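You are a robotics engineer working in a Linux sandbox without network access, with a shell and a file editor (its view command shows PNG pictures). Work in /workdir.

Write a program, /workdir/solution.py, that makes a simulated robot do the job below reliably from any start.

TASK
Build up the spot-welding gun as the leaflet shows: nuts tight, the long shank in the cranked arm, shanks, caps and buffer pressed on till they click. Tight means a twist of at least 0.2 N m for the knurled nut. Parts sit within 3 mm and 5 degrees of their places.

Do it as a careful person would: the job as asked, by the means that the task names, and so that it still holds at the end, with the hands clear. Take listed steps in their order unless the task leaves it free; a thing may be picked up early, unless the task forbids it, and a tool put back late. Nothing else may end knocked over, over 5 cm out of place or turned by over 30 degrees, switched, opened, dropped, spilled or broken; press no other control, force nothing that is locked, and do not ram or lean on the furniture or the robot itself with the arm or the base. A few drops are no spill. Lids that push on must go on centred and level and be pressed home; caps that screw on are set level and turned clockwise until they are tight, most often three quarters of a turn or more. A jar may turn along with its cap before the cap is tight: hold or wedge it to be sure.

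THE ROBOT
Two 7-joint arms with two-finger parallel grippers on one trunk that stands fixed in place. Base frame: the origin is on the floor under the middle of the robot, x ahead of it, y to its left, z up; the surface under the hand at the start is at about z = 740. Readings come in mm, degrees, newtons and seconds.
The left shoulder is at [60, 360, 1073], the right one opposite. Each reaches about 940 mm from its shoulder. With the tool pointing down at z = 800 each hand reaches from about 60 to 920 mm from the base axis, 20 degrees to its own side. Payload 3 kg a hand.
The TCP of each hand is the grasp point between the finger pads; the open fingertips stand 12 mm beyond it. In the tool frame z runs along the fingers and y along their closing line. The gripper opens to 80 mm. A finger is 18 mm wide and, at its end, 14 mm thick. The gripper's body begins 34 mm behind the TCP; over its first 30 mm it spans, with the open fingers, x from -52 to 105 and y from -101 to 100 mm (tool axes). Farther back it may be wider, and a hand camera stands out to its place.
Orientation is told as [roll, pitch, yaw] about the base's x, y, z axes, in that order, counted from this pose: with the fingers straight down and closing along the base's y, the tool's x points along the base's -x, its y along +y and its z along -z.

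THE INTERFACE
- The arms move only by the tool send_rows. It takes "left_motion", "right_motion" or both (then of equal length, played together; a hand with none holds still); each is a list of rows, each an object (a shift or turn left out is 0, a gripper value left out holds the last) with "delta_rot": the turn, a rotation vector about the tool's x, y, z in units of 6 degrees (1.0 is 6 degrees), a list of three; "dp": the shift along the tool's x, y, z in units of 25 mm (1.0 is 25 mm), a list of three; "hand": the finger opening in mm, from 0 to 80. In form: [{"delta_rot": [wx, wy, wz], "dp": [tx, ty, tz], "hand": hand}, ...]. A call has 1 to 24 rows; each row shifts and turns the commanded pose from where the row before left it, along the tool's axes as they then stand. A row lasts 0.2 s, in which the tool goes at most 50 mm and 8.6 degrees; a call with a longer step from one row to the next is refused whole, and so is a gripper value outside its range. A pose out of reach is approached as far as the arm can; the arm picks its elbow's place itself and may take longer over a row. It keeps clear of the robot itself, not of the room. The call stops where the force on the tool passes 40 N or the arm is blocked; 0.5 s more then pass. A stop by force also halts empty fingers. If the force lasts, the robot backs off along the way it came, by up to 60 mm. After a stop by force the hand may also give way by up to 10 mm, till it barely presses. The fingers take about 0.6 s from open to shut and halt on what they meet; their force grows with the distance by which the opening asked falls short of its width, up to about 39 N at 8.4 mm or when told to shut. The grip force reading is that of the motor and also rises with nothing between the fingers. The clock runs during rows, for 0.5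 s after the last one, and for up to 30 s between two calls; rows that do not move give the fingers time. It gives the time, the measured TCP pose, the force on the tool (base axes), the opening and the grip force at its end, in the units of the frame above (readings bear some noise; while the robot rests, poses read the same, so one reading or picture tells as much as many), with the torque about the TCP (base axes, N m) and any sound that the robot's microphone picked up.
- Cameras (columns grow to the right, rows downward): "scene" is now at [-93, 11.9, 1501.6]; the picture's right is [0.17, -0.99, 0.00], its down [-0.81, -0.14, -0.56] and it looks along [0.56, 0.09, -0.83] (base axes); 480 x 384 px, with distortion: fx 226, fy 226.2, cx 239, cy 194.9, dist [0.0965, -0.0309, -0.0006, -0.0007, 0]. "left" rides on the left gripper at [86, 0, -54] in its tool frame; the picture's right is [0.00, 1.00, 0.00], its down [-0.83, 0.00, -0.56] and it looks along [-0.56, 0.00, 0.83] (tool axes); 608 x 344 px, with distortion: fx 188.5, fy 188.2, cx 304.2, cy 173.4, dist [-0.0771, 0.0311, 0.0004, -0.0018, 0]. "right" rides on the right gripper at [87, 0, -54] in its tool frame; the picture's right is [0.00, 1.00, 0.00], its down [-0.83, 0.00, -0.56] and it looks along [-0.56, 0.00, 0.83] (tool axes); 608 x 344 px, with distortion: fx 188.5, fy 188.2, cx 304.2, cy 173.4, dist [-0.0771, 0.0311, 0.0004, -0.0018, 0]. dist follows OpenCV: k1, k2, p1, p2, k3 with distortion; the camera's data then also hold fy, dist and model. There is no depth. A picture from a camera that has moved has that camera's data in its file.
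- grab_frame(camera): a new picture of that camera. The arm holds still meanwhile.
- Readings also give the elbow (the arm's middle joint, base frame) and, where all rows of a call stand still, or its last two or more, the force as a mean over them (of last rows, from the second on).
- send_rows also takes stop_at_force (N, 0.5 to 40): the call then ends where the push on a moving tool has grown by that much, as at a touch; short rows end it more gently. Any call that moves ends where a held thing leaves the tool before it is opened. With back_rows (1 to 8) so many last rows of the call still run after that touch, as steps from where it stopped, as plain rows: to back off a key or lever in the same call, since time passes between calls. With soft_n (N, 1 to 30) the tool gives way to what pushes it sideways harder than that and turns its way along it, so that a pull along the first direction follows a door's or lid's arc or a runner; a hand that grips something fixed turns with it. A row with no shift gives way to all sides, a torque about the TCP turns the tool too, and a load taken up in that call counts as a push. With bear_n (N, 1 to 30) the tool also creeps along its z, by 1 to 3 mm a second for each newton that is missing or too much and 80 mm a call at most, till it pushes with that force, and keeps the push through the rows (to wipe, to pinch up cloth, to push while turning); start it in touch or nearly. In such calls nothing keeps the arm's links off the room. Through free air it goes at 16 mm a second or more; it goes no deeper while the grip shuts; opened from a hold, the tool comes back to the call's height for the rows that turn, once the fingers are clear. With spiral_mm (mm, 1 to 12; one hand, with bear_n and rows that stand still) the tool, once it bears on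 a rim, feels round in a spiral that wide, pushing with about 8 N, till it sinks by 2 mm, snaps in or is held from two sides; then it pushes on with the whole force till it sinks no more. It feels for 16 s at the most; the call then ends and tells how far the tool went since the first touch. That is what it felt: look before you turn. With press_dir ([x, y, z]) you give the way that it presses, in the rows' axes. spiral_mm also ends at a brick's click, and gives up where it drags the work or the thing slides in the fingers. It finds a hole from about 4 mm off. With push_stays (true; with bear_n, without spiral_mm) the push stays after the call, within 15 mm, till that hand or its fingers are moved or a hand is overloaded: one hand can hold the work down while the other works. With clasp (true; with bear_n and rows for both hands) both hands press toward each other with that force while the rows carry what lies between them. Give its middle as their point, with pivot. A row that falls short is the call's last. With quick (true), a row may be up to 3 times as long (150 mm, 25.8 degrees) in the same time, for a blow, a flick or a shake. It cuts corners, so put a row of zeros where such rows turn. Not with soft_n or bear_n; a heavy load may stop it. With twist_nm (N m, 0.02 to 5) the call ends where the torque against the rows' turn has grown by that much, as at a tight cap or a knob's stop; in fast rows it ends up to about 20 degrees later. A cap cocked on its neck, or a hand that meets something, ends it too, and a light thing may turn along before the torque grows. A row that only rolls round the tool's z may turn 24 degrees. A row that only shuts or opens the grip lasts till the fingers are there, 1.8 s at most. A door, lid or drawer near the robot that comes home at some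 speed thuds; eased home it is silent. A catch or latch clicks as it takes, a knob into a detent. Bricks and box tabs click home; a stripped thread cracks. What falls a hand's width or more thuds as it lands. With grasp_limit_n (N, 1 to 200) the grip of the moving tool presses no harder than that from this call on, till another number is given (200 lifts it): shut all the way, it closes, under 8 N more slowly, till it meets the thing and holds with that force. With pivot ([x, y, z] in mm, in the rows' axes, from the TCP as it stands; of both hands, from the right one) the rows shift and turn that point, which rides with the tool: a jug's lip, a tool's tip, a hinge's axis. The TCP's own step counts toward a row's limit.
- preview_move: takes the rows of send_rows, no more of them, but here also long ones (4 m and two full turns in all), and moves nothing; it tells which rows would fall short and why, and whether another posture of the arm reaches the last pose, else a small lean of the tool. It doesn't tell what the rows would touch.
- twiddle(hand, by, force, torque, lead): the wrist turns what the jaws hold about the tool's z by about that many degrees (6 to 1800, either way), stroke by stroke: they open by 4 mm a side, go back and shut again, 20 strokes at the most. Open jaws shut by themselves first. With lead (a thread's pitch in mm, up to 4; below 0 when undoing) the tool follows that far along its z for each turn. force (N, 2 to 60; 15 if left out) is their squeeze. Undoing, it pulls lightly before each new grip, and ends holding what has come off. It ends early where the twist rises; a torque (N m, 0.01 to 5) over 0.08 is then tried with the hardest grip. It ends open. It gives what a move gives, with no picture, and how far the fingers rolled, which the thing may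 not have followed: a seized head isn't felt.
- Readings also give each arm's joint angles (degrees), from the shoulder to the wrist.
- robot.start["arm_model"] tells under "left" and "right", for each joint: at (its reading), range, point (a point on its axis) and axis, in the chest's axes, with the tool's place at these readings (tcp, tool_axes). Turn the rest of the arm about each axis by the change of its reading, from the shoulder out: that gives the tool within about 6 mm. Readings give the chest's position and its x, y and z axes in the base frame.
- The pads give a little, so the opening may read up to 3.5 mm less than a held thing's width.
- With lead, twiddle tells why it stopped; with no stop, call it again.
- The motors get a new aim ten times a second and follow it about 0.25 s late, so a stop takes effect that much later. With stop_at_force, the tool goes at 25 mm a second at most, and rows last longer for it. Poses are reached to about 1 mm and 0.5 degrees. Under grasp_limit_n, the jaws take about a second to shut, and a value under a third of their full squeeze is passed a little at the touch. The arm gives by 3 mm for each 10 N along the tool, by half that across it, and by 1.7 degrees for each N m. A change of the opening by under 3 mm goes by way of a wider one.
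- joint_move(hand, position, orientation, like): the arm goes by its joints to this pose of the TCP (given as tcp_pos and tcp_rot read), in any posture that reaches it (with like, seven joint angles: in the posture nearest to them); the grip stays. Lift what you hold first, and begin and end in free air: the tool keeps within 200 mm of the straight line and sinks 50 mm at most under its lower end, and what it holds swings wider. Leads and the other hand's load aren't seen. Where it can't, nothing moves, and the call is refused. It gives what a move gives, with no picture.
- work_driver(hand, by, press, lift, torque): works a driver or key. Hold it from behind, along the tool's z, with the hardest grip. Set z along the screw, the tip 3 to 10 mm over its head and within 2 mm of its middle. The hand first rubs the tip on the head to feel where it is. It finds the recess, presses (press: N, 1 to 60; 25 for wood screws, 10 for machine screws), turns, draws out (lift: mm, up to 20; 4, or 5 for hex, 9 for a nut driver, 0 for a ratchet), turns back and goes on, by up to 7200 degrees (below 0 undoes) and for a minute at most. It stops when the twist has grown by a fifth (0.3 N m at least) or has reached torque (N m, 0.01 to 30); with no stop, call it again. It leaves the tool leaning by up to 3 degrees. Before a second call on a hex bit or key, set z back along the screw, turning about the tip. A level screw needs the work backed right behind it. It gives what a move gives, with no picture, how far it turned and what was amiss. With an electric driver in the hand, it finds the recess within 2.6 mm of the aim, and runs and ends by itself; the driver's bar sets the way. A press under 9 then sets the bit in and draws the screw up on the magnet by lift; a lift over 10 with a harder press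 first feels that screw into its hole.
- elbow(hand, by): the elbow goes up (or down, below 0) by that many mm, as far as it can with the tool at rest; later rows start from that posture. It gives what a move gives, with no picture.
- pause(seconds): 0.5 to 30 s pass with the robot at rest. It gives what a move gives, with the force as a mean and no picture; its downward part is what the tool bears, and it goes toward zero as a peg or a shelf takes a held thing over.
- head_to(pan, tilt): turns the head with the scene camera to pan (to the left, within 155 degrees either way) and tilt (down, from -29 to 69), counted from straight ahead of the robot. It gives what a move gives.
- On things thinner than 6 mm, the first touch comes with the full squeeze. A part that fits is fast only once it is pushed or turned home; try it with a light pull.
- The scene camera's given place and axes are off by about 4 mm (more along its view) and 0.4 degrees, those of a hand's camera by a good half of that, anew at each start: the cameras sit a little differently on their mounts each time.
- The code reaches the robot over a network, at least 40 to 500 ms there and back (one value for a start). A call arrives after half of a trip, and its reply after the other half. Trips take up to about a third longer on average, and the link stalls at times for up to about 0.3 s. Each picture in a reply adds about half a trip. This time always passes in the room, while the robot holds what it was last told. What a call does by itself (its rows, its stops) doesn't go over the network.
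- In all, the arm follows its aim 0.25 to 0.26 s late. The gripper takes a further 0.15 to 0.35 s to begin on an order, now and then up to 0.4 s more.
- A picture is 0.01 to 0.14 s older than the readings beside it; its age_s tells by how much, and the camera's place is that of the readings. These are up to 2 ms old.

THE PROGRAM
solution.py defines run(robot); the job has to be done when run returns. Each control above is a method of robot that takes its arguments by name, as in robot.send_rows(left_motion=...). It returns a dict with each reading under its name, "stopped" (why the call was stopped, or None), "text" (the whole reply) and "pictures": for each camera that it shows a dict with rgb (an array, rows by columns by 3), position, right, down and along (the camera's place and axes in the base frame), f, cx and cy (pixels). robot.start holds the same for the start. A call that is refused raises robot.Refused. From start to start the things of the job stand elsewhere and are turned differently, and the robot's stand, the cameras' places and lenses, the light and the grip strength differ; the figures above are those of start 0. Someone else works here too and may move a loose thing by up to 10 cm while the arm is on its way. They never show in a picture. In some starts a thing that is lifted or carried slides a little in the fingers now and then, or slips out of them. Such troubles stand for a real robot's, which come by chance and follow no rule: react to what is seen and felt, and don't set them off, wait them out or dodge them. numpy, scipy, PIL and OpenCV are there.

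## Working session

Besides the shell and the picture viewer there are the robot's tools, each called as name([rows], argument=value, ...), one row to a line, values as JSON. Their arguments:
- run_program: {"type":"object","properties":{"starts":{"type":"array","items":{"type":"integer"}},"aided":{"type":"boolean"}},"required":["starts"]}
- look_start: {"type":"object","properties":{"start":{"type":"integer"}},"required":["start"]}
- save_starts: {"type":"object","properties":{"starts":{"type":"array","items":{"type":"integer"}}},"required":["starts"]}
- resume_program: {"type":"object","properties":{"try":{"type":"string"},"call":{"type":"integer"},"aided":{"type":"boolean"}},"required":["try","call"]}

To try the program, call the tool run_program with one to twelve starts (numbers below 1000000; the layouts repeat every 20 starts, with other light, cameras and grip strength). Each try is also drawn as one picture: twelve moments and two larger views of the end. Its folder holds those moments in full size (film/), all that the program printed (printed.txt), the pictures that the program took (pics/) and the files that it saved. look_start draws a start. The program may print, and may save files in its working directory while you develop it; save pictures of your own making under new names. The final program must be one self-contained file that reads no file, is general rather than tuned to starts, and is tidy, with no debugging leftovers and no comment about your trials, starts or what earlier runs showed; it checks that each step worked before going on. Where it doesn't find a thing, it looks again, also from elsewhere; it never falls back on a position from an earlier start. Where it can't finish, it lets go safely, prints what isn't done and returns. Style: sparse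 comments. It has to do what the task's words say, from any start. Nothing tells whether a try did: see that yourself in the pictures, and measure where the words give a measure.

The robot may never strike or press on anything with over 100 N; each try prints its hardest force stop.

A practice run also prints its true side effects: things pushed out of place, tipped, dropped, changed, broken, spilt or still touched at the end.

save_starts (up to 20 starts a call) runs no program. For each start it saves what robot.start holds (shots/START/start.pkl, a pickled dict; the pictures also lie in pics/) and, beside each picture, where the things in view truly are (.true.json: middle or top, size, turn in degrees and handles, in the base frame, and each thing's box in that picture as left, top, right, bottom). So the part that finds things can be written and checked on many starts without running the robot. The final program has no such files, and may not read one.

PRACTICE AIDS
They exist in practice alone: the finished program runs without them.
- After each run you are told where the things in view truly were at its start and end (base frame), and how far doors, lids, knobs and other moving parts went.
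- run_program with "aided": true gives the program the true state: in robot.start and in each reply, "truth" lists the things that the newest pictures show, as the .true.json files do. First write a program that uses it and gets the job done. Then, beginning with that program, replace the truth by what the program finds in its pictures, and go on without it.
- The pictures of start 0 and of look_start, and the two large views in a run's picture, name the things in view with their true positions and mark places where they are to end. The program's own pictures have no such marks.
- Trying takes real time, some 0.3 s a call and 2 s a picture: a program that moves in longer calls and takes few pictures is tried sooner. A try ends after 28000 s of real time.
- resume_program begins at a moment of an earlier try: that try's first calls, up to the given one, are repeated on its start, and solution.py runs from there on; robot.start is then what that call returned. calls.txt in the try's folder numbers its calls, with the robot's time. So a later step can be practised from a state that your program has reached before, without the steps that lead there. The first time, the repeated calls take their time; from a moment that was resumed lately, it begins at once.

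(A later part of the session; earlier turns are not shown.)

```bash
cd /workdir && cat src/p_fit.py
```

```text
# ---------------------------------------------------------------- fitting the parts

PITCH = 1.25
THREAD = 7.6
RUN_IN = 9
PINCH_FORCES = (3, 6, 9, 12, 15, 18)


def bring(station, arm, step):
    """Carries the held part to just before its seat. Gives its pose when seated and how far over that to let go."""
    grip, bench = arm.load, station.bench
    for _ in range(3):
        target = bench.seat(step)
        _, pose, drop = best_way_in(grip, grip.held, target, bench.obstacles(target[:3, 3], 330, grip.part))
        if pose is None:
            break
        spin, entry = inv(target) @ pose, shift(0, 0, step.gates[0] + RUN_IN)
        planned = pose @ entry @ inv(grip.held)
        aside = 14 * planned[:3, 0] * (1, 1, 0) * (step.fixing == 'screw')
        if not station.travel(arm, shift(aside + 15 * Z) @ planned):
            break
        view = arm.look()
        grip.part.pose = view.tool @ grip.held
        station.register(view, step.host, step.name in ELECTRODE)
        if not check_hold(station, view, grip):
            arm.mishaps.append(pose @ inv(grip.held))
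            break
        pose = bench.seat(step) @ spin
        before = pose @ entry @ inv(grip.held)
        if norm(rotvec(inv(planned) @ before)) < 4:
            arm.line(shift(aside + 12 * Z) @ before)
            if arm.feel(-12 * Z) > 2 or aside.any() and arm.feel(-aside, pace=5) > 2:
                break
            arm.settle(before, 0.7, grip.held[:3, 3], pose[:3, 2])
            return pose, drop
    return None, 0


def next_spot(centre, misses):
    """The likeliest place of a hole that was expected at the centre."""
    spots = centre + level_grid(-3.5, 3.5, -3.5, 3.5, 0, 0.5)[..., :2].reshape(-1, 2)
    odds = np.exp(-0.5 * (norm(spots - centre) / 1.6) ** 2)
    for miss in misses:
        odds *= 1 - 0.9 * np.exp(-(norm(spots - miss) / 1.1) ** 4)
    return spots[odds.argmax()]


def push_on(arm, step, pose, drop, firmness):
    """Slides the held part onto its seat in short steps. It gives way sideways, and tries other spots where it sticks."""
    axes, held, heard = pose[:3, :3], arm.load.held, len(arm.sounds)
    home = THREAD if step.fixing == 'screw' else drop
    # A long part tips in the fingers when it is forced.
    gentle = firmness * np.clip(170 / SHAPES[step.name].radius, 1.7, 5)
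    # The cranked arm swings away from a push on its socket.
    leeway = 9 if step.name in ELECTRODE else 6
    gates, misses, pressed, landed = [home, *step.gates], [], 0, 0
    centre = spot = np.zeros(2)
    arm.tare()
    for _ in range(160):
        place, force = (inv(pose) @ arm.pose @ held)[:3, 3], (arm.force - arm.rest) @ axes
        height, push, clicked = place[2], force[2], 'snap' in arm.sounds[heard:]
        ahead = min([max(height - gate - 3, 0) for gate in gates if height > gate - 3] + [6])
        pressed = pressed + push / (10 if ahead else gentle) if push > (10 if ahead else gentle) else 0
        if arm.lost_load or clicked or height < (home + 0.7 if drop else home - leeway) or len(misses) > 11:
            break
        if misses and height < gates[-1] - 4:
            centre, misses = spot, []
        if height < step.gates[-1] - 3:
            if step.name in ELECTRODE:
                landed = landed + push / 3 if push > 2.4 + 0.3 * norm(force[:2]) else 0
            if landed > 1.7 or push > (3.5 if height < home + 2.5 and step.fixing != 'click' else 11):
                break
        elif pressed > 2:
            misses.append(place[:2])
            gates.append(height)
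            spot = next_spot(centre, misses)
            arm.inch(axes @ (0, 0, 2.5 + push / 3.3), axes @ (*np.clip(spot - place[:2], -1.8, 1.8), 0))
            continue
        if norm(force[:2]) > 1.6:
            spot = place[:2] + 0.18 * force[:2]
        pace = 0 if landed else 0.9 if push > gentle or step.name in ELECTRODE and height < 4 else max(ahead, 1.3)
        arm.inch(axes @ (*np.clip(0.55 * (spot - place[:2]), -1.5, 1.5), -pace))
    if arm.lost_load or not (clicked or home - leeway < height < min(home + leeway - 1.5, step.gates[-1] - 3)):
        return False
    arm.ease(2 if step.fixing == 'click' else 4)
    return True


def lies_true(station, arm, pose):
    """Looks, before a long part is let go, whether it has tipped, and centres the cranked arm on its post."""
    grip = arm.load
    part = grip.part
    for _ in range(2):
        if part.name not in HEAVY or not check_hold(station, arm.look(), grip):
            break
        off = inv(pose) @ part.pose
        if off[2, 3] > 4 or angle_between(off[:3, 2], Z) > 5:
            return False
        if part.name != 'cranked arm' or norm(off[:2, 3]) < 1 and abs(heading(off[:3, 0])) < 1.5:
            break
        arm.nudge(2.5 * Z)
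        arm.settle(pose @ inv(at(*off[:2, 3], 0, heading(off[:3, 0]))) @ inv(pose) @ arm.pose, 0.6, grip.held[:3, 3])
        arm.tare()
        arm.press(-5 * Z, 3)
    return True


def best_hand(station, tools, width, slack, without=None):
    """The arm, pose and opening that suit best of the given (cost, pose) pairs."""
    around = station.bench.obstacles(tools[0][1][:3, 3], 300, without)
    options = []
    for cost, tool in tools:
        room, opening = room_cost(around, BENCH_LEVEL, tool, width, slack)
        options += [(cost + room + effort(arm, tool) + arm.awkwardness(tool) + arm.parked, arm, tool, opening) for arm in station.arms]
    return (cheapest(options) + [(np.inf, None, None, None)])[0][1:]


def press_down(station, part, force):
    """Presses on the top of an upright part with a shut fingertip."""
    top = apply(part.pose, (0, 0, part.shape.points[:, 2].max()))
    tools = [(0, tool_pose(top + 8 * Z, yaw) @ shift(0, -7, -12)) for yaw in range(0, 360, 30)]
    arm, tool, _ = best_hand(station, tools, 0, (0,))
    if arm and station.travel(arm, shift(0, 0, 30) @ tool, 0):
        if come_down(arm, tool):
            arm.tare()
            arm.press(-16 * Z, force)
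        arm.nudge(30 * Z)


def pinch(station, part, step):
    """Squeezes a shank or cap home against the back of its socket, so that the gun's arm bears no load, and leaves that
    arm in its middle place. Tells whether the part was there."""
    bench, host = station.bench, station.bench.fitted(step.host)
    back = (inv(step.seat) @ SOCKETS[step.host])[2, 3] - 8.7
    width = part.shape.points[:, 2].max() - back - 0.7
    opening = min(width + 13, 80)

    def tools():
        seat = bench.seat(step)
        middle = apply(seat, (0, 0, back + width / 2 + 0.5))
        return [((pitch / 28) ** 2, tool_pose(middle, heading(seat[:3, 2]) + side, pitch) @ shift(0, 0, -6))
                for side in (90, -90) for pitch in PITCHES[:7]]

    arm, tool, _ = best_hand(station, tools(), opening, (0,), part)
    if arm is None or not station.travel(arm, shift(0, 0, 35) @ tool, opening):
        return False
    station.register(arm.look(), step.host)
    tool = min((T for _, T in tools()), key=lambda T: apart(T, tool))
    there = come_down(arm, tool, 20)
    if there:
        arm.tare()
        heard = len(arm.sounds)
        for force in PINCH_FORCES:
            arm.squeeze(force)
            there = arm.gap > width - 4
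            if not there or station.clicks > 0 or 'snap' in arm.sounds[heard:]:
                break
        if there and step.host == 'cranked arm':
            middle = bench.seat(MOUNTING[step.host])
            arm.press(((middle - host.pose) @ step.seat)[:3, 3] @ tool[:3, 1] * tool[:3, 1], 3)
            bench.move_host(host, middle)
        arm.squeeze(FULL_GRIP, opening)
    arm.nudge(35 * Z)
    return there


def reseat(station, shank):
    """Draws a shank a little way out, unless it is fast, and pushes it in again till it clicks."""
    axis, point = shank.pose[:3, 2], apply(shank.pose, (0, 0, HOLDS[shank.name][0][0][2] + 1))
    tools = [((pitch / 28) ** 2, tool_pose(point, heading(axis) + half, pitch) @ shift(0, 0, -8)) for half in (0, 180) for pitch in PITCHES[:7]]
    arm, tool, opening = best_hand(station, tools, 16, (12,), shank)
    if arm and station.travel(arm, shift(0, 0, 30) @ tool, opening):
        if come_down(arm, tool):
            clicks = station.clicks
            arm.tare()
            arm.squeeze(4)
            arm.ease(1.5)
            arm.squeeze(FULL_GRIP)
            fast = station.clicks > clicks or arm.press(4.5 * axis, 3.5)
            if not fast or station.clicks < clicks:
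                arm.press(-14 * axis, 7)
            arm.ease()
            arm.grip(opening)
        arm.nudge(30 * Z)


def click_home(station, part, step):
    """Presses till this step has brought one more click than pops; a cap may knock its shank loose."""
    if step.name not in ELECTRODE:
        for _ in range(3):
            if station.clicks < 1:
                press_down(station, part, 14)
        return station.clicks > 0
    shanks = sorted((p for p in station.bench.parts if 'shank' in p.name and (p.step or p is part)),
                    key=lambda p: norm(p.centre - part.centre))
    for attempt in range(5):
        if attempt:
            reseat(station, shanks[-1 if attempt == 3 and 'pop' in station.sounds else 0])
        if (station.clicks < 1 or step.host == 'cranked arm') and not pinch(station, part, step):
            return False
        if station.clicks > 0:
            return True
    return False


def swing_crank(station):
    """Brings the link hole over the cylinder's eye, by shutting the fingers on the arm's end where that belongs."""
    bench = station.bench
    crank, eye = bench.fitted('cranked arm'), apply(bench.gun, (*LINK, 0))
    for attempt in range(4):
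        for view in station.look_round(apply(crank.pose, (-70, 35, 20)), 170, (40 * attempt,)):
            station.register(view, crank.name)
        pivot = crank.pose[:3, 3]
        angle = wrap(heading(eye - pivot) - heading(apply(crank.pose, (*LINK, 0)) - pivot))
        if abs(angle) < 0.9:
            return
        goal = turned_about(crank.pose, pivot, Z, np.clip(angle, -6, 6))
        tools = [(0, tool_pose(apply(goal, (-174.2, 36, 18)), heading(goal[:3, 0]) + yaw)) for yaw in (0, 180)]
        arm, tool, opening = best_hand(station, tools, 24, (12 + 6.2 * min(abs(angle), 6),))
        if arm and station.travel(arm, shift(0, 0, 30) @ tool, opening):
            if come_down(arm, tool):
                arm.send([arm.aim] * 4, 21)
                arm.grip(34)
                bench.move_host(crank, goal)
            arm.nudge(30 * Z)


def inspect(station, views, part, step, seat):
    """Checks that the part is on its seat; if not, it counts as loose again."""
    quality, pose = height_seen(views, part.shape, seat, step.gates[0])
    if gone_by(part, pose) > 2.5 or quality < 0.35:
        more = station.look_round(apply(seat, part.shape.centre), 130, (60, -60))
        views += [view.expect(station.bench.things(part)) for view in more]
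        quality, pose = height_seen(views, part.shape, seat, step.gates[0])
    if quality < 0.25:
        station.find_again(part)
    elif gone_by(part, pose) < 2.8:
        return True
    part.pose = pose
    return False


def widest_sweep(arm, around, top):
    """The tool's place for turning a nut with this top, and the yaws between which the open fingers have room."""
    yaws = arm.polar(shift(top))[1] - 45 * arm.side + np.arange(-140, 141, 5)
    best = None, [0]
    for bite in (9, 6.5, 4.5, 3.5):
        place = top + (12 - bite) * Z
        free = [around.clearance(hand_bulk(34), tool_pose(place, yaw)) > 1.3 and arm.strain(tool_pose(place, yaw)) < 1 for yaw in yaws]
        sweep = max(([yaws[i] for i in group] for ok, group in itertools.groupby(range(len(yaws)), free.__getitem__) if ok),
                    key=len, default=[])
        if len(sweep) > 1.5 * len(best[1]):
            best = place, sweep
    return best[0], best[1][-1], best[1][0]


def roll_to(arm, yaw, pace=23, **options):
    start, angle = arm.aim, arm.polar(arm.aim)[2] - yaw
    count = int(abs(angle) / pace) + 1
    return arm.send([start @ turn(Z, angle * (i + 1) / count) for i in range(count)], **options)


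def tighten(station, nut, step):
    """Runs the nut down its stud stroke by stroke, and pulls it up with the full grip. Gives the arm that did it."""
    bench = station.bench

    def top(turned):
        return apply(bench.seat(step), (0, 0, 14.6 + max(THREAD - turned / 360 * PITCH, 0)))

    around = bench.obstacles(top(0), 300, nut)
    arm = min(station.arms, key=lambda a: effort(a, tool_pose(top(2000), a.polar(shift(top(0)))[1])) + a.parked / 2)
    turned, twist_wanted = 360 / PITCH * np.clip(THREAD - (nut.pose - bench.seat(step))[2, 3], 0, THREAD), 0.28
    there = stiff = tight = False
    for _ in range(40):
        place, start, end = widest_sweep(arm, around, top(turned + 280))
        if place is None:
            break
        if not there or not end - 3 < arm.polar(arm.aim)[2] < start + 3:
            if not station.travel(arm, tool_pose(place + 22 * Z, start), 34):
                break
            if step.host != 'gun':
                station.register(arm.look(), step.host)
            place[:2], there = top(0)[:2], True
            arm.feel(place + Z - arm.aim[:3, 3])
            arm.settle(tool_pose(place + Z, start), 0.6)
        else:
            roll_to(arm, start)
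            arm.line(tool_pose(place + Z, start))
        arm.send([arm.aim, shift(-Z) @ arm.aim], 0 if stiff else 19)
        if abs(arm.gap - 24.3) > 2.7:
            break
        if stiff:
            tight, stiff = not roll_to(arm, max(end, start - 46), 2, twist_nm=twist_wanted), False
            twist_wanted = max(twist_wanted - 0.035, 0.21)
        else:
            stiff = not roll_to(arm, end, twist_nm=0.15)
            twist_wanted = twist_wanted if stiff else 0.28
        turned += start - arm.polar(arm.pose)[2]
        arm.send([arm.aim], 34)
        if tight:
            break
    arm.grip(34)
    arm.nudge(35 * Z)
    return arm if tight else None


def make_fast(station, arm, part, step):
    """Tightens or presses a part that is on its seat, and checks it."""
    if step.fixing == 'click':
        part.pose = station.bench.seat(step)
        fast = click_home(station, part, step)
    elif step.fixing == 'screw':
        fast = arm = tighten(station, part, step)
    if step.fixing and not fast:
        station.find_again(part)
        return False
    part.pose = station.bench.seat(step)
    if step.fixing == 'click' or inspect(station, [station.glance(arm, part)] if arm else [], part, step, part.pose):
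        part.step = step
    return part.step is step


def fit_part(station, arm, step):
    grip = arm.load
    for firmness in (1, 2):
        pose, drop = bring(station, arm, step)
        if pose is None:
            break
        if not push_on(arm, step, pose, drop, firmness) or not lies_true(station, arm, pose):
            arm.mishaps.append(pose @ inv(grip.held))
            if arm.lost_load:
                break
            way_out = max(step.gates[0] + RUN_IN - (inv(pose) @ arm.pose @ grip.held)[2, 3], 1)
            if arm.feel(way_out * pose[:3, 2], 14) < RUN_IN:
                continue
        let_go(arm)
        return make_fast(station, arm, grip.part, step)
    if still_held(station, arm):
        set_down(station, arm, station.bench.seat(step))
    return False


def on_seat(part, step, seat):
    """Whether a loose part has come to lie on its seat, or so near that it only has to be made fast."""
    *aside, height = apply(inv(seat), part.centre) - part.shape.centre
    slack = {None: 2.8, 'screw': THREAD + 3, 'click': step.gates[0] - 2}[step.fixing]
    facing = (inv(seat) @ part.pose).diagonal()
    return np.hypot(*aside) < 3 and -3 < height < slack and facing[2] > 0.99 and (part.name in ROUND or abs(facing[0]) > 0.997)


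def clear_ground(station, step):
    """Moves away the loose parts that would come to lie under the part of this step."""
    bench = station.bench
    coming, target = [(SHAPES[step.name], bench.seat(step))], bench.gun @ shift(0, 0, 100)
    for _ in range(5):
        under = [part for part in bench.loose() if part.name != step.name and bench.headroom(part, coming) < 4]
        _, grip = least((np.inf, None), *(plan_relay(bench, station.arms, p, grips(bench, station.arms, p), target) for p in under))
        if grip is None:
            break
        if take(station, grip):
            set_down(station, grip.arm, target)


def build(station, step):
    bench, stuck = station.bench, 0
    bench.step = step
    station.sounds.clear()
    if step.name in HEAVY:
        clear_ground(station, step)
    for attempt in range(16):
        if step.name in ('small bush', 'pin', 'long shank'):
            swing_crank(station)
        if not bench.loose(step.name):
            station.search(step.name, bench.tray[:3, 3])
        target, parts = bench.seat(step), bench.loose(step.name)
        if not parts:
            raise Unfinished(f'the {step.name} is nowhere to be seen')
        there = [part for part in parts if on_seat(part, step, target)]
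        if there and attempt % 4 < 3:
            if make_fast(station, None, there[0], step):
                return
            continue
        cost, action = choose(bench, station.arms, [part for part in parts if part.strayed], target)
        if cost == np.inf:
            cost, action = choose(bench, station.arms, [part for part in parts if not part.strayed], target)
        if cost == np.inf:
            stuck += 1
            if stuck > 2:
                raise Unfinished(f'the hands cannot get at the {step.name}')
            station.find_again(parts[0])
        elif action[0] == 'drag':
            drag(station, *action[1:])
        elif take(station, action[1]):
            if action[0] == 'relay':
                set_down(station, action[1].arm, target)
            elif fit_part(station, action[1].arm, step):
                return
    raise Unfinished(f'the {step.name} would not go on')


def check_pin(station):
    """Work on the cranked arm can lift the link pin; if so, it is pressed down again."""
    pin = station.bench.fitted('pin')
    for _ in range(2):
        views = [view.expect(station.bench.things(pin)) for view in station.look_round(pin.centre, 130, (0, 60))]
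        seat = station.bench.seat(pin.step)
        pin.pose = height_seen(views, pin.shape, seat, 12)[1]
        if (pin.pose - seat)[2, 3] > 1.5:
            press_down(station, pin, 8)
        else:
            break


def run(robot):
    station, to_do = Station(robot), list(STEPS)
    try:
        station.survey()
        while to_do:
            build(station, to_do[0])
            to_do.pop(0)
        check_pin(station)
    except (Unfinished, robot.Refused) as trouble:
        print(f'Stopped: {trouble}. Not fitted: {", ".join(step.name for step in to_do)}.')
    for arm in station.arms:
        if arm.load:
            arm.feel((BENCH_LEVEL - arm.pose[2, 3]) * Z, 3)
            let_go(arm)
        station.park(arm)
```

```bash
cd /workdir && cat src/b_model.py src/d_arm.py src/k_steps.py
```

```text
# ---------------------------------------------------------------- the things on the bench
# Gun frame: origin on the bench under the pivot post, x toward the transformer, y toward the cylinder.
# Each part goes to its place along its own -z.

STUDS = {'clamp': (-6, -100, 81), 'pivot': (0, 0, 86), 'post': (64, 0, 86), 'terminal': (38, -54, 75)}
CRANK_STUD = (-59.5, 32)
LINK = (8, 62)
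FAR_LUG = (-97.7, 85.9)
PEG = (-44, 67)

GUN = Shape([
    Solid(box(-145.5, 169.5, -122, 87, 0, 9), 'steel'),
    Solid(box(-62, 165.5, -117, 83.2, 8, 20.5, 10), 'steel'),
    Solid(box(84, 161, -114, -36, 19, 72, 4), 'steel', edges=False),
    Solid(box(-40, 84.5, -113, -87.3, 19, 35), 'copper'),
    Solid(box(25, 84.5, -66.8, -41.3, 19, 55), 'copper'),
    Solid(box(-50, -34.2, -57.8, -40.2, 19, 55.3), 'white'),
    Solid(box(-135.9, -120.1, -109, -91.2, 8, 37.3), 'white'),
    Solid(box(-135.9, -120.1, 27, 44.8, 8, 37.3), 'white'),
    Solid(post(*LINK, 10.7, 35, 44.3), 'steel'),
    Solid(rod((17, 62, 39), (60, 62, 39), 4), 'steel', edges=False),
    Solid(box(59, 161, 44, 80, 19, 61), 'black', edges=False),
    *[Solid(post(x, 0, 14.7, 19, 29.8), 'steel') for x in (0, 64)],
    *[Solid(post(x, 0, 6, 29, 71), 'steel') for x in (0, 64)],
    *[Solid(post(x, y, 3.8, 31, z), 'steel', edges=False) for x, y, z in STUDS.values()],
    *[Solid(post(x, -100, 3, 31, 66), 'steel', edges=False) for x in (-28, 16)],
    Solid(post(*PEG, 3, 19, 47.5), 'steel', edges=False),
    *[Solid(post(-133.5, y, 7, 8, 14), 'steel', edges=False) for y in (-61, -1)],
], [outline_mark([(100.8, -93.9, 72.8), (147, -93.9, 72.8), (147, -53.8, 72.8), (100.8, -53.8, 72.8)]),
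    hole((*LINK, 44.3), 4.7)])

GUN_SPACE = Solid(box(-195, 170, -122, 87, 0, 90), edges=False)

CRADLES = (-72, -24, 24, 72)
TRAY = Shape([
    Solid(box(-95, 95, -94, 94, 0, 8), 'white'),
    *[Solid(box(x + dx - 1.2, x + dx + 1.2, -84, -37, 7, 11), 'steel', edges=False) for x in CRADLES for dx in (-7, 7)],
    *[Solid(post(x, y, r, 7, z), 'steel', edges=False) for x, y, r, z in
      ((-67, 66, 5.5, 20), (-67, 66, 9, 15), (0, 66, 5.5, 24), (67, 66, 5, 24), (-67, 4, 3.5, 20), (67, 4, 3, 14), (0, 4, 7, 28))],
])

LEAFLET = Shape([Solid([(x, y, z) for x in (-212, 212) for y, z in ((0, 0), (162, 263), (230, 0))])])


def bush_shape(flange, body, bore_r, height):
    return Shape([Solid(post(0, 0, flange, height - 4, height), 'copper'), Solid(post(0, 0, body, 0, height - 3), 'copper')],
                 bore(0, 0, bore_r, 0, height))


def shank_shape(body):
    return Shape([Solid(lathe((4.3, 0), (5.5, 2), (5.6, 16)), 'copper'), Solid(post(0, 0, 8, 15.3, 15.3 + body), 'copper'),
                  Solid(lathe((5.5, 15 + body), (5.4, 21 + body), (4.3, 22.7 + body)), 'copper')])


def three_holes(height):
    return [rim for x, r in ((-22, 3.8), (0, 5), (22, 3.8)) for rim in bore(x, 0, r, 0, height)]


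def shunt_shape():
    path = [(-33, 0), (-55, 0), (-70, 1.5), (-82.5, 6), (-91.5, 14.5), (-96.5, 27), (-97.7, 40), (-97.7, 53)]
    solids = [box(-23, 11.7, -10.8, 10.8, 0, 4.2, 3), box(-108.5, -86.9, 62.9, 97.6, 0, 4.2, 3),
              rod((-19, 0, 7), (-33.5, 0, 7), 7.3), rod((-97.7, 67, 7), (-97.7, 52.5, 7), 7.3)]
    for a, b in zip(np.array(path), path[1:]):
        solids.append(rod((*(a - unit(b - a)), 7), (*(b + unit(b - a)), 7), 6.7))
    return Shape([Solid(s, 'copper') for s in solids], bore(0, 0, 4.8, 0, 4.2) + bore(*FAR_LUG, 4.8, 0, 4.2))


SHAPES = {
    'straight arm': Shape([Solid(box(-32.7, 32.7, -12, 12, 0, 20, 2.5), 'copper'),
                           Solid(rod((-157, 0, 10), (-32, 0, 10), 8), 'copper'),
                           Solid(box(-180, -156.4, -12, 12, 0, 20), 'copper')],
                          three_holes(20) + [hole((-168.2, 12, 10), 6, Y)]),
    'clamp plate': Shape([Solid(box(-33, 33, -12, 12, 0, 10, 2.5), 'black')], three_holes(10)),
    'nut': Shape([Solid(post(0, 0, 12.6, 5, 14.6), 'brass'), Solid(post(0, 0, 8, 0, 6), 'brass')], bore(0, 0, 4.9, 0, 14.6)),
    'buffer': Shape([Solid(lathe((9, 0), (9, 17), (7, 19)), 'black')], [hole((0, 0, 0), 3.6, -Z), hole((0, 0, 19), 7)]),
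    'washer': Shape([Solid(post(0, 0, 17, 0, 4.8), 'copper')], bore(0, 0, 6.8, 0, 4.8)),
    'sleeve': Shape([Solid(post(0, 0, 9.8, 0, 30), 'grey')], bore(0, 0, 6.6, 0, 30)),
    'cranked arm': Shape([Solid(prism(np.vstack([circle(0, 0, 18.7), circle(-64.8, 36, 14)]), 0, 20), 'silver'),
                          Solid(prism(np.vstack([circle(0, 0, 12.4), circle(*LINK, 12.4)]), 10, 20), 'silver'),
                          Solid(rod((-163, 36, 10), (-66, 36, 10), 8), 'copper'),
                          Solid(box(-186, -162.4, 24, 48, 0, 20), 'copper'),
                          Solid(post(*CRANK_STUD, 3.8, 19, 40), 'steel')],
                         bore(0, 0, 9.6, 0, 20) + bore(*LINK, 6.5, 10, 20) + [hole((-174.2, 24, 10), 6, -Y)]),
    'large bush': bush_shape(15, 8.7, 6.4, 24),
    'small bush': bush_shape(10, 5.7, 4.5, 14),
    'pin': Shape([Solid(post(0, 0, 9, 27.5, 38), 'red'), Solid(post(0, 0, 3.9, 0, 28), 'steel')]),
    'side plate': Shape([Solid(prism(np.vstack([circle(-32, 0, 16), circle(32, 0, 16)]), 0, 9.8), 'green')],
                        bore(-32, 0, 6.5, 0, 9.8) + bore(32, 0, 6.5, 0, 9.8)),
    'shunt': shunt_shape(),
    'short shank': shank_shape(14.6),
    'long shank': shank_shape(28),
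    'cap': Shape([Solid(lathe((8, 0), (8, 13), (7.4, 16.5), (5.8, 19.7), (3, 22.3)), 'copper')], [hole((0, 0, 0), 5.8, -Z)]),
}


def finger_solids(gap):
    solids = []
    for side in (-1, 1):
        def section(half, inner, outer, z):
            return [(x, side * (gap / 2 + y), z) for x in (-half, half) for y in (inner, outer)]
        solids.append(section(9, 0, 14, 12) + section(9, 0, 15, -5))
        solids.append(section(9, 6, 15, -4) + section(10.5, 12, 27, -30) + section(10.5, 12, 27, -35))
        solids.append(section(10.5, 0, 27, -26) + section(10.5, 0, 27, -35))
    return [Solid(np.array(s, float), edges=False) for s in solids]


HAND_BODY = [Solid(s, edges=False) for s in (
    np.vstack([box(-19, 19, -90, 90, -35, -34), box(-24, 24, -103, 103, -55, -50), box(-32, 32, -103, 103, -130, -100)]),
    box(-52.5, -20, -17, 17, -78, -40),
    np.array([(x, y, z) for y in (-16, 16) for x, z in ((20, -84), (20, -106), (74, -58), (96, -45), (112, -68), (92, -86))]),
    post(0, 0, 62, -300, -125),
)]


# ---------------------------------------------------------------- the arms

DOWN = turn(Y, 180)
FULL_GRIP = 200
CAMERA = np.array([86.0, 0, -54])
SIGHT = np.array([-0.37, 0, 0.93])


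def tool_pose(position, yaw=0, pitch=0, roll=0):
    return shift(position) @ turn(Z, yaw) @ turn(X, roll) @ turn(Y, pitch) @ DOWN


@functools.cache
def hand_shape(gap):
    return Shape(finger_solids(gap) + HAND_BODY[:1])


@functools.cache
def hand_bulk(gap):
    return Bulk([(s, np.eye(4)) for s in (finger_solids(gap) if gap is not None else []) + HAND_BODY])


def eased(pose, step):
    """Poses along a way, slow at both ends and at most a step or 8 degrees apart."""
    probe = [pose(t) for t in np.linspace(0, 1, 9)]
    steps = [inv(a) @ b for a, b in zip(probe, probe[1:])]
    n = int(8 * max(max(norm(s[:3, 3]) / step, norm(rotvec(s)) / 8) for s in steps)) + 1
    shares = np.cumsum([0.5] + [1] * (n - 1) + [0.5]) / n if n > 1 else [1]
    return [pose(t) for t in shares]


def straight(A, B, step):
    return eased(lambda t: between(A, B, t), step)


class Arm:
    def __init__(self, robot, name, sounds):
        self.robot, self.name, self.sounds = robot, name, sounds
        self.side = 1 if name == 'left' else -1
        self.shoulder = np.array(robot.start['chest position']) + (60, 360 * self.side, 0)
        self.mount, self.bias = np.eye(4), np.zeros(3)
        self.offsets = []
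        self.balance = None
        self.parked = False
        self.load = None
        self.mishaps = []
        self.note(robot.start)
        self.aim, self.rest = self.pose, self.force

    def note(self, reply):
        self.reply = reply
        self.pose = shift(reply[self.name + '_tcp_pos'] + self.bias)
        self.pose[:3, :3] = Rotation.from_euler('xyz', reply[self.name + '_tcp_rot'], degrees=True).as_matrix() @ DOWN[:3, :3]
        self.gap = reply[self.name + '_finger_gap']
        self.force = np.array(reply[self.name + '_force'])
        self.joints = np.array(reply[self.name + '_joint angles'])
        self.sounds += re.findall('snap|pop', str(reply.get('heard')))
        return reply

    @property
    def lost_load(self):
        return self.load is not None and self.gap < self.load.width - 5

    @property
    def elbow_sag(self):
        """How far the elbow has swung out of the upright plane through shoulder and wrist."""
        normal = unit(np.cross(Z, apply(self.pose, -207 * Z) - self.shoulder))
        return abs((self.reply[self.name + '_elbow'] - self.shoulder) @ normal)

    def rebase(self, offset, views):
        """Shifts this arm's readings, so that both arms agree on where things are."""
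        self.bias = self.bias + offset
        self.aim, self.pose = shift(offset) @ self.aim, shift(offset) @ self.pose
        for view in views:
            view.T, view.tool = shift(offset) @ view.T, shift(offset) @ view.tool
            view.masks = [(shape, view.tool) for shape, _ in view.masks]

    def call(self, control, **arguments):
        self.note(getattr(self.robot, control)(hand=self.name, **arguments))
        self.aim = self.pose
        return self.reply

    def raise_elbow(self):
        with contextlib.suppress(self.robot.Refused):
            self.call('elbow', by=200)

    def posture(self, T):
        """With the elbow up: the wrist's distance from the shoulder, its level part, and the hand's bend and roll."""
        ahead, side, axis = T[:3, :3].T
        flange = T[:3, 3] - 207 * axis - self.shoulder
        forearm, rounds = flange * (1, 1, 0), []
        for _ in range(3):
            back = forearm @ axis * axis - forearm
            back /= math.hypot(*back, 1e-6)
            x, y, z = (flange + 88 * back).tolist()
            distance, level = math.hypot(x, y, z), math.hypot(x, y, 1e-6)
            d = min(max(distance, 70), 719)
            dip = math.acos((d * d + 392.8 ** 2 - 326.6 ** 2) / (2 * d * 392.8)) + 0.211 - math.atan2(z, level)
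            forearm = np.array([math.cos(dip) * x / level, math.cos(dip) * y / level, -math.sin(dip)])
            rounds.append((level, math.degrees(-forearm @ back)))
        return distance, *rounds[0], wrap(math.degrees(math.atan2(side @ back, ahead @ back)) + 45 * self.side) - 45 * self.side

    def strain(self, T):
        """0 for an easy pose, up to 1 at the limits of the arm; above 1 it is out of reach."""
        distance, level, bend, roll = self.posture(T)
        return max(0, (distance - 622) / 93, (290 - level) / 72, (8 - bend) / 22, (abs(roll + 45 * self.side) - 110) / 38)

    def awkwardness(self, T):
        """A cost for a rolled wrist, and for poses like those in which something went wrong before."""
        alike = sum(norm(T[:3, 3] - M[:3, 3]) < 20 and np.trace(T[:3, :3].T @ M[:3, :3]) > 2.8 for M in self.mishaps)
        return 0.3 * (self.posture(T)[3] / 90) ** 2 + 3 * alike

    def polar(self, T):
        """Radius and heading from the shoulder, and the hand's yaw, counted so that the wrist can follow it."""
        d = T[:3, 3] - self.shoulder
        yaw = heading(T[:3, 1]) - 90
        return np.array([norm(d[:2]), heading(d), heading(d) + wrap(yaw - heading(d) + 45 * self.side) - 45 * self.side])

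    def arc(self, A, B, inward=0):
        """The tool's poses on a swing about the shoulder, as a function of the share of the way."""
        a, b = self.polar(A), self.polar(B)
        A0, B0 = turn(Z, -a[2]) @ A, turn(Z, -b[2]) @ B

        def pose(t):
            radius, bearing, yaw = a + t * (b - a) - (inward * np.sin(np.pi * t), 0, 0)
            T = turn(Z, yaw) @ between(A0, B0, t)
            T[:2, 3] = apply(turn(Z, bearing), radius * X)[:2] + self.shoulder[:2]
            return T
        return pose

    def send(self, path, gap=None, **options):
        """Plays one row for each tool pose of the path, and tells whether the hand followed to the end."""
        for i in range(0, len(path), 24):
            rows = []
            for T in path[i:i + 24]:
                step = inv(self.aim) @ T
                rows.append({'dp': (step[:3, 3] / 25).round(5).tolist(), 'delta_rot': (rotvec(step) / 6).round(5).tolist()})
                if gap is not None:
                    rows[-1]['hand'] = float(np.clip(gap, 0, 80))
                self.aim = T
            self.note(self.robot.send_rows(**{self.name + '_motion': rows}, **options))
            if self.reply['stopped'] or apart(self.aim, self.pose) > 16:
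                self.aim = self.pose
                return False
        # Rows are relative, so the reckoned command has to be kept near the readings.
        if 'twist_nm' not in options:
            self.aim = between(self.aim, self.pose, 1 if apart(self.aim, self.pose) > 5 else 0.35)
        return True

    def line(self, goal, step=30, gap=None, **options):
        return self.send(straight(self.aim, goal, step), gap, **options)

    def nudge(self, offset, **options):
        return self.line(shift(offset) @ self.aim, **options)

    def inch(self, *offsets):
        """Makes a short step for each offset, rests, and gives the mean force at rest, less the tare."""
        path = [shift(offset) @ self.aim for offset in np.cumsum(offsets or [0 * Z], 0)]
        self.send(path + 2 * path[-1:])
        return self.force - self.rest

    def tare(self):
        self.inch()
        self.rest = self.force

    def ease(self, within=2):
        """Gives way till it hardly pushes."""
        for _ in range(6):
            if norm(self.force - self.rest) > within:
                self.inch(np.clip(0.17 * (self.force - self.rest), -3, 3))

    def press(self, offset, force):
        """Creeps by the offset. Tells whether it met that force, or a click, on the way."""
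        goal, direction, heard, push = self.pose[:3, 3] + offset, unit(offset), len(self.sounds), 0
        for _ in range(30):
            left = (goal - self.pose[:3, 3]) @ direction
            if left < 0.4:
                break
            push = -self.inch(min(left, 0.7 if push > 1.5 else 1.3) * direction) @ direction
            if push > force or self.sounds[heard:]:
                return True
        return False

    def squeeze(self, force, gap=0):
        self.send([self.aim] * 5, gap, grasp_limit_n=force)

    def feel(self, offset, force=5, pace=3):
        """Goes by the offset or up to a touch, and tells how much of the way is left. A touch has to recur to count."""
        goal = shift(offset) @ self.aim
        for _ in range(4):
            before = self.pose[:3, 3]
            if self.line(goal, pace, stop_at_force=force):
                return 0
            left = (goal[:3, 3] - self.pose[:3, 3]) @ unit(np.asarray(offset, float))
            if left < 1.5 or norm(self.pose[:3, 3] - before) < 2:
                break
        return left

    def settle(self, goal, within=0.4, point=(0, 0, 0), axis=Z):
        """Steps on until the readings, not only the command, put the tool's point at the goal across the axis."""
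        for _ in range(6):
            error, angle = apply(goal, point) - apply(self.pose, point), rotvec(goal @ inv(self.pose))
            if norm(error - 0.7 * (error @ axis) * axis) < within and norm(angle) < within:
                break
            self.line(shift(0.7 * error) @ turned_about(self.aim, apply(self.aim, point), angle, 0.7))

    def grip(self, gap):
        for _ in range(3):
            if self.send([self.aim] * 2, gap) or self.gap > gap - 2 > 0:
                break

    def look(self):
        pic = self.robot.grab_frame(camera=self.name)['pictures'][self.name]
        view = View({**pic, 'position': pic['position'] + self.bias}, self.mount)
        self.offsets.append(inv(view.given) @ self.pose)
        # The camera's place is steadier than the tool's reading, so the tool's pose is taken from it.
        offset = shift(np.median([T[:3, 3] for T in self.offsets], 0))
        offset[:3, :3] = Rotation.from_matrix([T[:3, :3] for T in self.offsets]).mean().as_matrix()
        view.tool = view.given @ offset
        view.masks = [(hand_shape(round(self.gap) + 1), view.tool)]
        view.arm, view.balance = self, self.balance
        return view


# ---------------------------------------------------------------- the leaflet's steps

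# The part, what it sits on, its pose there, the heights over that seat at which it has to find a hole or a stud,
# and how it is made fast.
Step = collections.namedtuple('Step', 'name host seat gates fixing', defaults=[None])
SOCKETS = {'straight arm': shift(-168.2, -3.3, 10) @ turn(X, -90), 'cranked arm': shift(-174.2, 39.3, 10) @ turn(X, 90)}
STEPS = [
    Step('straight arm', 'gun', at(-6, -100, 35), (46, 31)),
    Step('clamp plate', 'gun', at(-6, -100, 55), (26, 11)),
    Step('nut', 'gun', at(-6, -100, 65), (16,), 'screw'),
    Step('buffer', 'gun', at(*PEG, 34.5), (13,), 'click'),
    Step('washer', 'gun', at(0, 0, 30), (56, 41)),
    Step('sleeve', 'gun', at(64, 0, 30), (56, 41)),
    Step('cranked arm', 'gun', at(0, 0, 35), (51, 36)),
    Step('large bush', 'gun', at(0, 0, 35), (51, 36, 20)),
    Step('small bush', 'cranked arm', at(*LINK, 10), (10,)),
    Step('pin', 'cranked arm', at(*LINK, -4), (28, 13.3)),
    Step('side plate', 'gun', at(32, 0, 60), (26, 11)),
    Step('nut', 'gun', at(0, 0, 70), (16,), 'screw'),
    Step('nut', 'gun', at(64, 0, 70), (16,), 'screw'),
    Step('shunt', 'cranked arm', at(38, -54, 20), (20,)),
    Step('nut', 'gun', at(38, -54, 59.2), (16,), 'screw'),
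    Step('nut', 'cranked arm', at(*CRANK_STUD, 24.2), (16,), 'screw'),
    Step('short shank', 'straight arm', SOCKETS['straight arm'], (15.3,), 'click'),
    Step('long shank', 'cranked arm', SOCKETS['cranked arm'], (15.3,), 'click'),
    Step('cap', 'straight arm', SOCKETS['straight arm'] @ shift(0, 0, 29.6), (7.5,), 'click'),
    Step('cap', 'cranked arm', SOCKETS['cranked arm'] @ shift(0, 0, 42.9), (7.5,), 'click'),
]
KIT = [step.name for step in STEPS]
MOUNTING = {step.name: step for step in STEPS}
ELECTRODE = {'short shank', 'long shank', 'cap'}


def choose(bench, arms, parts, target):
    """What to do next to bring one of the parts to the target: ('fit' or 'relay', grip), ('drag', part, ...) or None."""
    best = np.inf, None
    options = {part: grips(bench, arms, part) for part in parts}
    for part in sorted(parts, key=lambda p: -p.pose[2, 2] * 500 + norm(p.centre - target[:3, 3])):
        cost, grip = plan_direct(bench, part, options[part], target, best[0] - 0.5)
        best = least(best, (cost, ('fit', grip)))
    for part in parts:
        if best[0] > 5:
            options[part] = with_eased(bench, part, options[part])
            cost, grip = plan_direct(bench, part, options[part], target, best[0])
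            best = least(best, (cost, ('fit', grip)))
        if best[0] > 9:
            cost, grip = plan_relay(bench, arms, part, options[part], target)
            best = least(best, (cost + 4, ('relay', grip)))
        if best[0] > 9 and grip_cost(bench, arms, part) > 6:
            cost, *drag = plan_drag(bench, arms, part)
            best = least(best, (cost + 6 + 11 * (part.name in ROUND), ('drag', part, *drag)))
    return best
```

```bash
cd /workdir && cat src/m_job.py src/n_hands.py src/f_move.py
```

```text
# ---------------------------------------------------------------- getting about and keeping track

# Points of the gun frame to look at: x, y, z, the camera's distance and its swing round the point.
CALIBRATION_LOOKS = {
    'left': [(-20, -40, 35, 250, 0), (-20, -60, 35, 165, 60), (20, -20, 35, 190, -65), (-60, 0, 35, 175, 170)],
    'right': [(120, -40, 35, 250, 0), (60, -70, 35, 170, -55), (180, 0, 35, 200, 70), (300, 0, 35, 170, -170)],
}
SURVEY_LOOKS = {
    'left': [(-230, 90, 0, 230, 0), (-450, 80, 0, 240, 0), (-470, -150, 0, 240, 0), (-250, -150, 0, 230, 0), (-40, -210, 0, 230, 0)],
    'right': [(240, 150, 0, 220, 0), (450, 130, 0, 230, 0), (480, -80, 0, 230, 0), (330, -60, 0, 190, 0), (430, -270, 0, 230, 0),
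              (260, -230, 0, 220, 0), (100, -190, 0, 220, 0)],
}


class Unfinished(Exception):
    pass


class Station:
    """The two arms, and what they have seen of the bench."""

    def __init__(self, robot):
        self.robot, self.sounds = robot, []
        self.arms = [Arm(robot, name, self.sounds) for name in ('left', 'right')]
        self.bench = None
        self.sides = itertools.cycle((0, 30, -30))

    @property
    def clicks(self):
        return self.sounds.count('snap') - self.sounds.count('pop')

    def park(self, arm):
        goal = tool_pose((310, 540 * arm.side, 1040), -10 * arm.side)
        if not arm.parked:
            arm.parked = self.go(arm, goal) if self.bench else arm.send(eased(arm.arc(arm.aim, goal), 42))

    def travel(self, arm, goal, gap=None):
        """Takes the arm to the goal, with the other out of the way. Without a gap the fingers stay as they are."""
        self.park(self.arms[arm is self.arms[0]])
        arm.parked = False
        return self.go(arm, goal, gap)

    def go(self, arm, goal, gap=None):
        for failed in (False, True):
            rise, onward = route(self.bench, arm, goal, max(arm.gap, gap or 0))
            if not arm.send(rise):
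                break
            if arm.elbow_sag > 65 and not arm.lost_load:
                arm.raise_elbow()
            if failed or abs(arm.joints[2]) > 80 or abs(arm.joints[4]) > 100:
                self.unwind(arm)
                onward = sum(route(self.bench, arm, goal, max(arm.gap, gap or 0)), [])
            if not arm.lost_load and arm.send(onward, gap):
                return apart(arm.aim, goal) < 3 or arm.line(goal)
            if arm.lost_load:
                return False
        arm.mishaps.append(goal)
        return False

    def unwind(self, arm):
        """Takes the arm high up and, by its joints, into its usual posture."""
        arm.line(at_height(arm.aim, 1120))
        if arm.pose[2, 3] > 1060 and not arm.lost_load:
            with contextlib.suppress(self.robot.Refused):
                arm.call('joint_move', position=[340, 540 * arm.side, 1120], orientation=[0, 0, -10 * arm.side],
                         like=[-33 * arm.side, -35, 0, 145, 0, 70, -43 * arm.side])
            arm.raise_elbow()

    def look_at(self, arm, point, distance, swing=0):
        pose = vantage(self.bench, arm, point, distance, swing)[1]
        return [arm.look()] if pose is not None and self.travel(arm, pose, 80) else []

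    def tour(self, arm, looks, extra_swing=0):
        return [view for *point, distance, swing in looks
                for view in self.look_at(arm, apply(self.bench.gun, point), distance, swing + extra_swing)]

    def look_round(self, point, distance, swings):
        def cost(arm):
            return vantage(self.bench, arm, point, distance)[0] + arm.parked / 2 + norm(point - arm.shoulder) / 300

        for arm in sorted(self.arms, key=cost):
            views = [view for swing in swings for view in self.look_at(arm, point, distance, swing)]
            if views:
                break
        return views

    def survey(self):
        for arm in self.arms:
            self.park(arm)
        scene = View(self.robot.grab_frame(camera='scene')['pictures']['scene'])
        scene.balance = bench_colour([scene])
        self.bench = Bench(*find_fixtures([scene]))
        bench, views = self.bench, []
        for arm in self.arms[::-1]:
            own = self.tour(arm, CALIBRATION_LOOKS[arm.name] + SURVEY_LOOKS[arm.name])
            arm.balance = bench_colour(own)
            for view in own:
                view.balance = arm.balance
            if not views:
                bench.gun, bench.tray = closer_pose(own, GUN_PROBES, bench.gun), closer_pose(own, TRAY_PROBES, bench.tray)
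            _, gun, tray = calibrate(own, bench.gun, bench.tray)
            arm.mount, gun, tray = calibrate(own, best_of_neighbours(own[:4], GUN, gun), tray, (4, 3, 2, 1.5, 1.5))
            if views:
                arm.rebase(bench.gun[:3, 3] - gun[:3, 3], own)
            else:
                bench.gun, bench.tray = gun, tray
            views += own
        bench.leaflet = fit(views, LEAFLET, closer_pose(views, LEAFLET_PROBES, bench.leaflet), (9, 9, 0, 0, 0, 3), (8, 5, 3, 2),
                            [(GUN, bench.gun)])
        bench.outline = bench_outline(views)
        bench.parts = identify(bench, views, KIT, bench.gun[:3, 3], 800)

    def missing(self):
        return list((collections.Counter(KIT) - collections.Counter(p.name for p in self.bench.parts)).elements())

    def review(self, views, centre, reach, sure):
        """Forgets the loose parts that are no longer where they were, and looks for all that are missing."""
        bench = self.bench
        loose, bench.parts = bench.loose(), [p for p in bench.parts if p.step]
        for view in views:
            view.expect(bench.things())
        for part in loose:
            near = [v for v in nearest_views(views, part.centre, 3) if norm(v.eye - part.centre) < 280]
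            if len(near) < 2 or refined(near, part.name, part.pose, 3)[1] > 0.3:
                bench.parts.append(part)
        if self.missing():
            for part in identify(bench, views, self.missing(), centre, reach, True, sure):
                part.just_found = part.strayed = True
                bench.parts.append(part)

    def search(self, name, point):
        """Looks for a missing part round the point, then ever wider."""
        count, side = self.missing().count(name), next(self.sides)
        views = self.look_round(point, 170, (side, side + 75, side - 75))
        self.review(views, point, 130, 0.5)
        if self.missing().count(name) == count:
            for angle in range(0, 360, 72):
                views += self.look_round(point + 110 * across(angle + side), 190, (angle / 2 - 72,))
            self.review(views, point, 240, 0.5)
        for swing in (0, 70):
            if self.missing().count(name) == count:
                for arm in self.arms:
                    views += self.tour(arm, SURVEY_LOOKS[arm.name] + CALIBRATION_LOOKS[arm.name][1:], swing)
                self.review(views, self.bench.gun[:3, 3], 800, 0)

    def find_again(self, part):
        self.bench.parts.remove(part)
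        self.search(part.name, np.r_[part.centre[:2], min(part.centre[2], BENCH_LEVEL + 35)])

    def glance(self, arm, without=None):
        return arm.look().expect(self.bench.things(without))

    def register(self, view, name, end_on=False):
        """Measures how the fitted arm of that name lies now. Seen along its socket, only a shift across it can be told."""
        if name != 'gun':
            host = self.bench.fitted(name)
            view.expect(self.bench.things(host))
            spread, swings = ((0.5, 0, 0, 0, 0, 0), (0,)) if end_on else ((0.5, 0.5, 0, 0, 0, 2), (0, -2.5, 2.5))
            poses = [fit([view], host.shape, host.pose @ turn(Z, a), spread, (7, 5, 3, 2, 1.5), about=host.pose) for a in swings]
            self.bench.move_host(host, max(poses, key=lambda T: edge_score([view], host.shape, T)[0]))


# ---------------------------------------------------------------- taking, sliding and setting down

HOVER = 45
# How freely a held part rolls, tips and swivels in the fingers.
WOBBLES = {'shunt': (5, 4, 5), 'cranked arm': (1.5, 3, 6)}


def gone_by(part, pose):
    return norm(apply(pose, part.shape.points) - apply(part.pose, part.shape.points)).max()


def approach(station, arm, part, tool, gap):
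    """Goes over a loose part and looks at it. Gives the tool's pose as corrected by the look, or None."""
    if not station.travel(arm, shift(0, 0, HOVER) @ tool, gap):
        arm.mishaps.append(tool)
        return None
    pose, quality = refined([station.glance(arm, part)], part.name, part.pose, 3)
    trusted, part.just_found = part.just_found, False
    if quality > 0.4 and gone_by(part, pose) < 6:
        pose = between(part.pose, pose, 0.35 if gone_by(part, pose) < 2.2 else 1)
        tool, part.pose = pose @ inv(part.pose) @ tool, pose
    elif not trusted:
        return station.find_again(part)
    return tool


def come_down(arm, tool, height=18):
    """Lowers the hand to the pose, true to the readings over the last stretch, and tells whether nothing was in the way."""
    over = shift(0, 0, height) @ tool
    if arm.feel(over[:3, 3] - arm.aim[:3, 3], 6, 5) > 3:
        return False
    arm.settle(over, 0.7)
    return arm.feel(tool[:3, 3] - arm.pose[:3, 3], 5) < 3


def take(station, grip):
    arm, part = grip.arm, grip.part
    tool = approach(station, arm, part, grip.tool, grip.opening)
    if tool is None:
        return False
    if come_down(arm, tool):
        arm.grip(0)
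        if -4.5 < arm.gap - grip.width < 3.5:
            view = station.glance(arm, part)
            off = inv(view.tool) @ tool
            pose = view.tool @ shift(off[0, 3], 0, off[2, 3]) @ turn(Y, rotvec(off)[1]) @ grip.held
            spread = (0.3, 1, 1.5, 0, 0, 0) if part.name in ROUND else (1.5, 1.5, 0.3, 0, 0, 3)
            seen = fit([view], part.shape, pose, spread, (4, 2.5, 1.5, 1.5), about=pose @ shift(part.shape.centre))
            grip.quality = match([view], part.shape, seen)
            part.pose = seen if grip.quality > 0.25 else pose
            grip.held, arm.load = inv(view.tool) @ part.pose, grip
            if arm.feel(10 * Z, 16, 5) < 3:
                return True
            arm.load = None
        arm.grip(grip.opening)
    arm.mishaps.append(tool)
    station.bench.empty_grabs.append(part.centre)
    arm.nudge(HOVER * Z)
    station.find_again(part)
    return False


def let_go(arm, room=7):
    grip, arm.load = arm.load, None
    grip.part.pose = arm.pose @ grip.held
    arm.grip(grip.width + room)
    arm.nudge(35 * Z)


def still_held(station, arm):
    """If the part has slipped out of the fingers, looks for it below."""
    if not arm.lost_load:
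        return True
    part, arm.load = arm.load.part, None
    part.pose = arm.pose @ shift(-part.shape.centre)
    station.find_again(part)
    return False


def check_hold(station, view, grip):
    """Measures how the part sits in the fingers now, and tells whether that is sure."""
    part, small = grip.part, grip.part.name in ROUND
    view.expect(station.bench.things(part))
    part.pose = view.tool @ grip.held
    pinch = at(*apply(view.tool, (0, 0, 7)), heading(view.tool[:3, 1]) - 90)
    roll, tip, swivel = (0, 2, 0) if small else WOBBLES.get(part.name, (1.5, 4, 1.5))
    in_sight = len(seen_edges(view, part.shape, part.pose))

    def tried(slide, angle):
        return shift(0, 0, -slide) @ pinch @ turn(Z if swivel > tip else Y, angle) @ inv(pinch) @ part.pose

    def fitted(slide, angle):
        pose = fit([view], part.shape, tried(slide, angle), (0.5, 0.5, 2.5, roll, tip, swivel), (5, 3, 2, 1.5), about=pinch)
        score, count = edge_score([view], part.shape, pose)
        score = score * min(count / (in_sight + 1), 1) - gone_by(part, pose) / 70 if small else match([view], part.shape, pose)
        return score - slide / 300 - min(abs(angle), 20) / 400, pose

    quality, pose = fitted(0, 0)
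    if quality < 0.8 * grip.quality:
        guesses = itertools.product((0, 3, 6, 10), range(-24, 25, 8) if small else range(-56, 57, 4))
        painted = paint_scorer([view], part.shape, part.pose, 25 if small else 200)
        guesses = sorted(guesses, key=lambda g: -painted(tried(*g)))
        quality, pose = max([(quality, pose)] + [fitted(*g) for g in guesses[:8] + [(3, 0), (6, 0)]], key=lambda o: o[0])
    if quality < 0.45 * grip.quality:
        return small
    if not small or gone_by(part, pose) > 1.5:
        part.pose, grip.held = pose, inv(view.tool) @ pose
    return True


def set_down(station, arm, target):
    """Puts the held part on a free spot, the right way up if it can, and looks how it came to lie."""
    grip, bench = arm.load, station.bench
    part = grip.part
    cost, pose, rest = best_set_down(bench, station.arms, grip, grip.held, target,
                                     lambda: min(onward_cost(bench, station.arms, part, target), 40))
    if pose is None:
        pose = rest = anywhere(bench, station.arms, grip)
    arrived = station.travel(arm, shift(0, 0, 22) @ pose @ inv(grip.held))
    if still_held(station, arm):
        arm.feel(-25 * Z if arrived else (BENCH_LEVEL - arm.pose[2, 3]) * Z, 3, 2)
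        let_go(arm, 12)
        station.find_again(part)


def slide(arm, move, pressing):
    """Goes along the bench, keeping up a light push if it is pressing. Gives the way that it made."""
    arm.tare()
    touched = not pressing or arm.press(-11 * Z, 4)
    start, count = arm.pose[:3, 3], int(norm(move) / 15) + 1
    for _ in range(count if touched else 0):
        if pressing:
            arm.inch(np.clip((arm.inch()[2] - 6) / 4, max(start[2] - 3 - arm.pose[2, 3], -1.5), 3) * Z)
        if not arm.nudge(move / count, step=4, stop_at_force=10):
            break
    made = (arm.pose[:3, 3] - start) * (1, 1, 0)
    arm.nudge(3 * Z if pressing else -2 * unit(move))
    return made


def drag(station, part, arm, tool, move, pressing):
    """Slides a part with the shut fingers, which press on its top or push it from behind."""
    tool, start = approach(station, arm, part, tool, 2), part.centre
    if tool is not None:
        if come_down(arm, shift(0, 0, 5 * pressing) @ tool, 12):
            part.pose = shift(slide(arm, move, pressing)) @ part.pose
        arm.nudge(HOVER * Z)
        station.find_again(part)
        if any(norm(other.centre - start) < 6 for other in station.bench.loose(part.name)):
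            arm.mishaps.append(tool)


def at_height(T, z):
    return shift(0, 0, z - T[2, 3]) @ T


def route(bench, arm, goal, gap):
    """A way up, and a way round and down to the goal, that keep the hand and its load clear of everything."""
    start, load = arm.aim, arm.load
    around = bench.obstacles(goal[:3, 3], 2000, load and load.part)
    moving = [(s, np.eye(4)) for s in finger_solids(gap) + HAND_BODY]
    moving = Bulk(moving + ([(s, load.held) for s in load.part.shape.solids] if load else []))
    best = -np.inf, None
    for height, inward in sorted(itertools.product((70, 100, 135, 170, 230, 320, 400), (0, 60, 120, -60)),
                                 key=lambda o: o[0] + 1.5 * abs(o[1])):
        A, B = (at_height(T, max(T[2, 3], BENCH_LEVEL + height)) for T in (start, goal))
        swing = eased(arm.arc(A, B, inward), 42)
        room = min(min(around.clearance(moving, T), moving.lowest(T) - BENCH_LEVEL - 15) for T in [A] + swing)
        room -= 100 * max(0, max(map(arm.strain, swing)) - max(0.9, arm.strain(start), arm.strain(goal)))
        if room > best[0]:
            rise = straight(start, A, 30) if A[2, 3] > start[2, 3] + 1 else []
            sink = straight(B, goal, 30) if B[2, 3] > goal[2, 3] + 1 else []
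            best = room, rise, swing + sink
        if room > 18:
            break
    return best[1:]


def vantage(bench, arm, point, distance, swing=0):
    """The cost and pose for a look at a point, from the shoulder's side or swung round from there."""
    wish = heading(point - arm.shoulder) + swing
    options = []
    for turned, pitch, farther in itertools.product(range(-180, 180, 30), (0, 15, 30), (0, 50)):
        T = tool_pose(point, wish + turned, pitch) @ shift(-CAMERA - (distance + farther) * SIGHT)
        options.append((2 * effort(arm, T) + abs(turned) / 60 + pitch / 20 + farther / 40, T))
    around = bench.obstacles(point, 500)
    for cost, T in sorted(options, key=lambda o: o[0]):
        if cost < np.inf and around.clearance(hand_bulk(80), T) > 20:
            eye = apply(T, CAMERA)
            if not GUN.blocks(apply(inv(bench.gun), eye), apply(inv(bench.gun), [point + 12 * Z]))[0] or point[2] > BENCH_LEVEL + 30:
                return cost, T
    return np.inf, None
```

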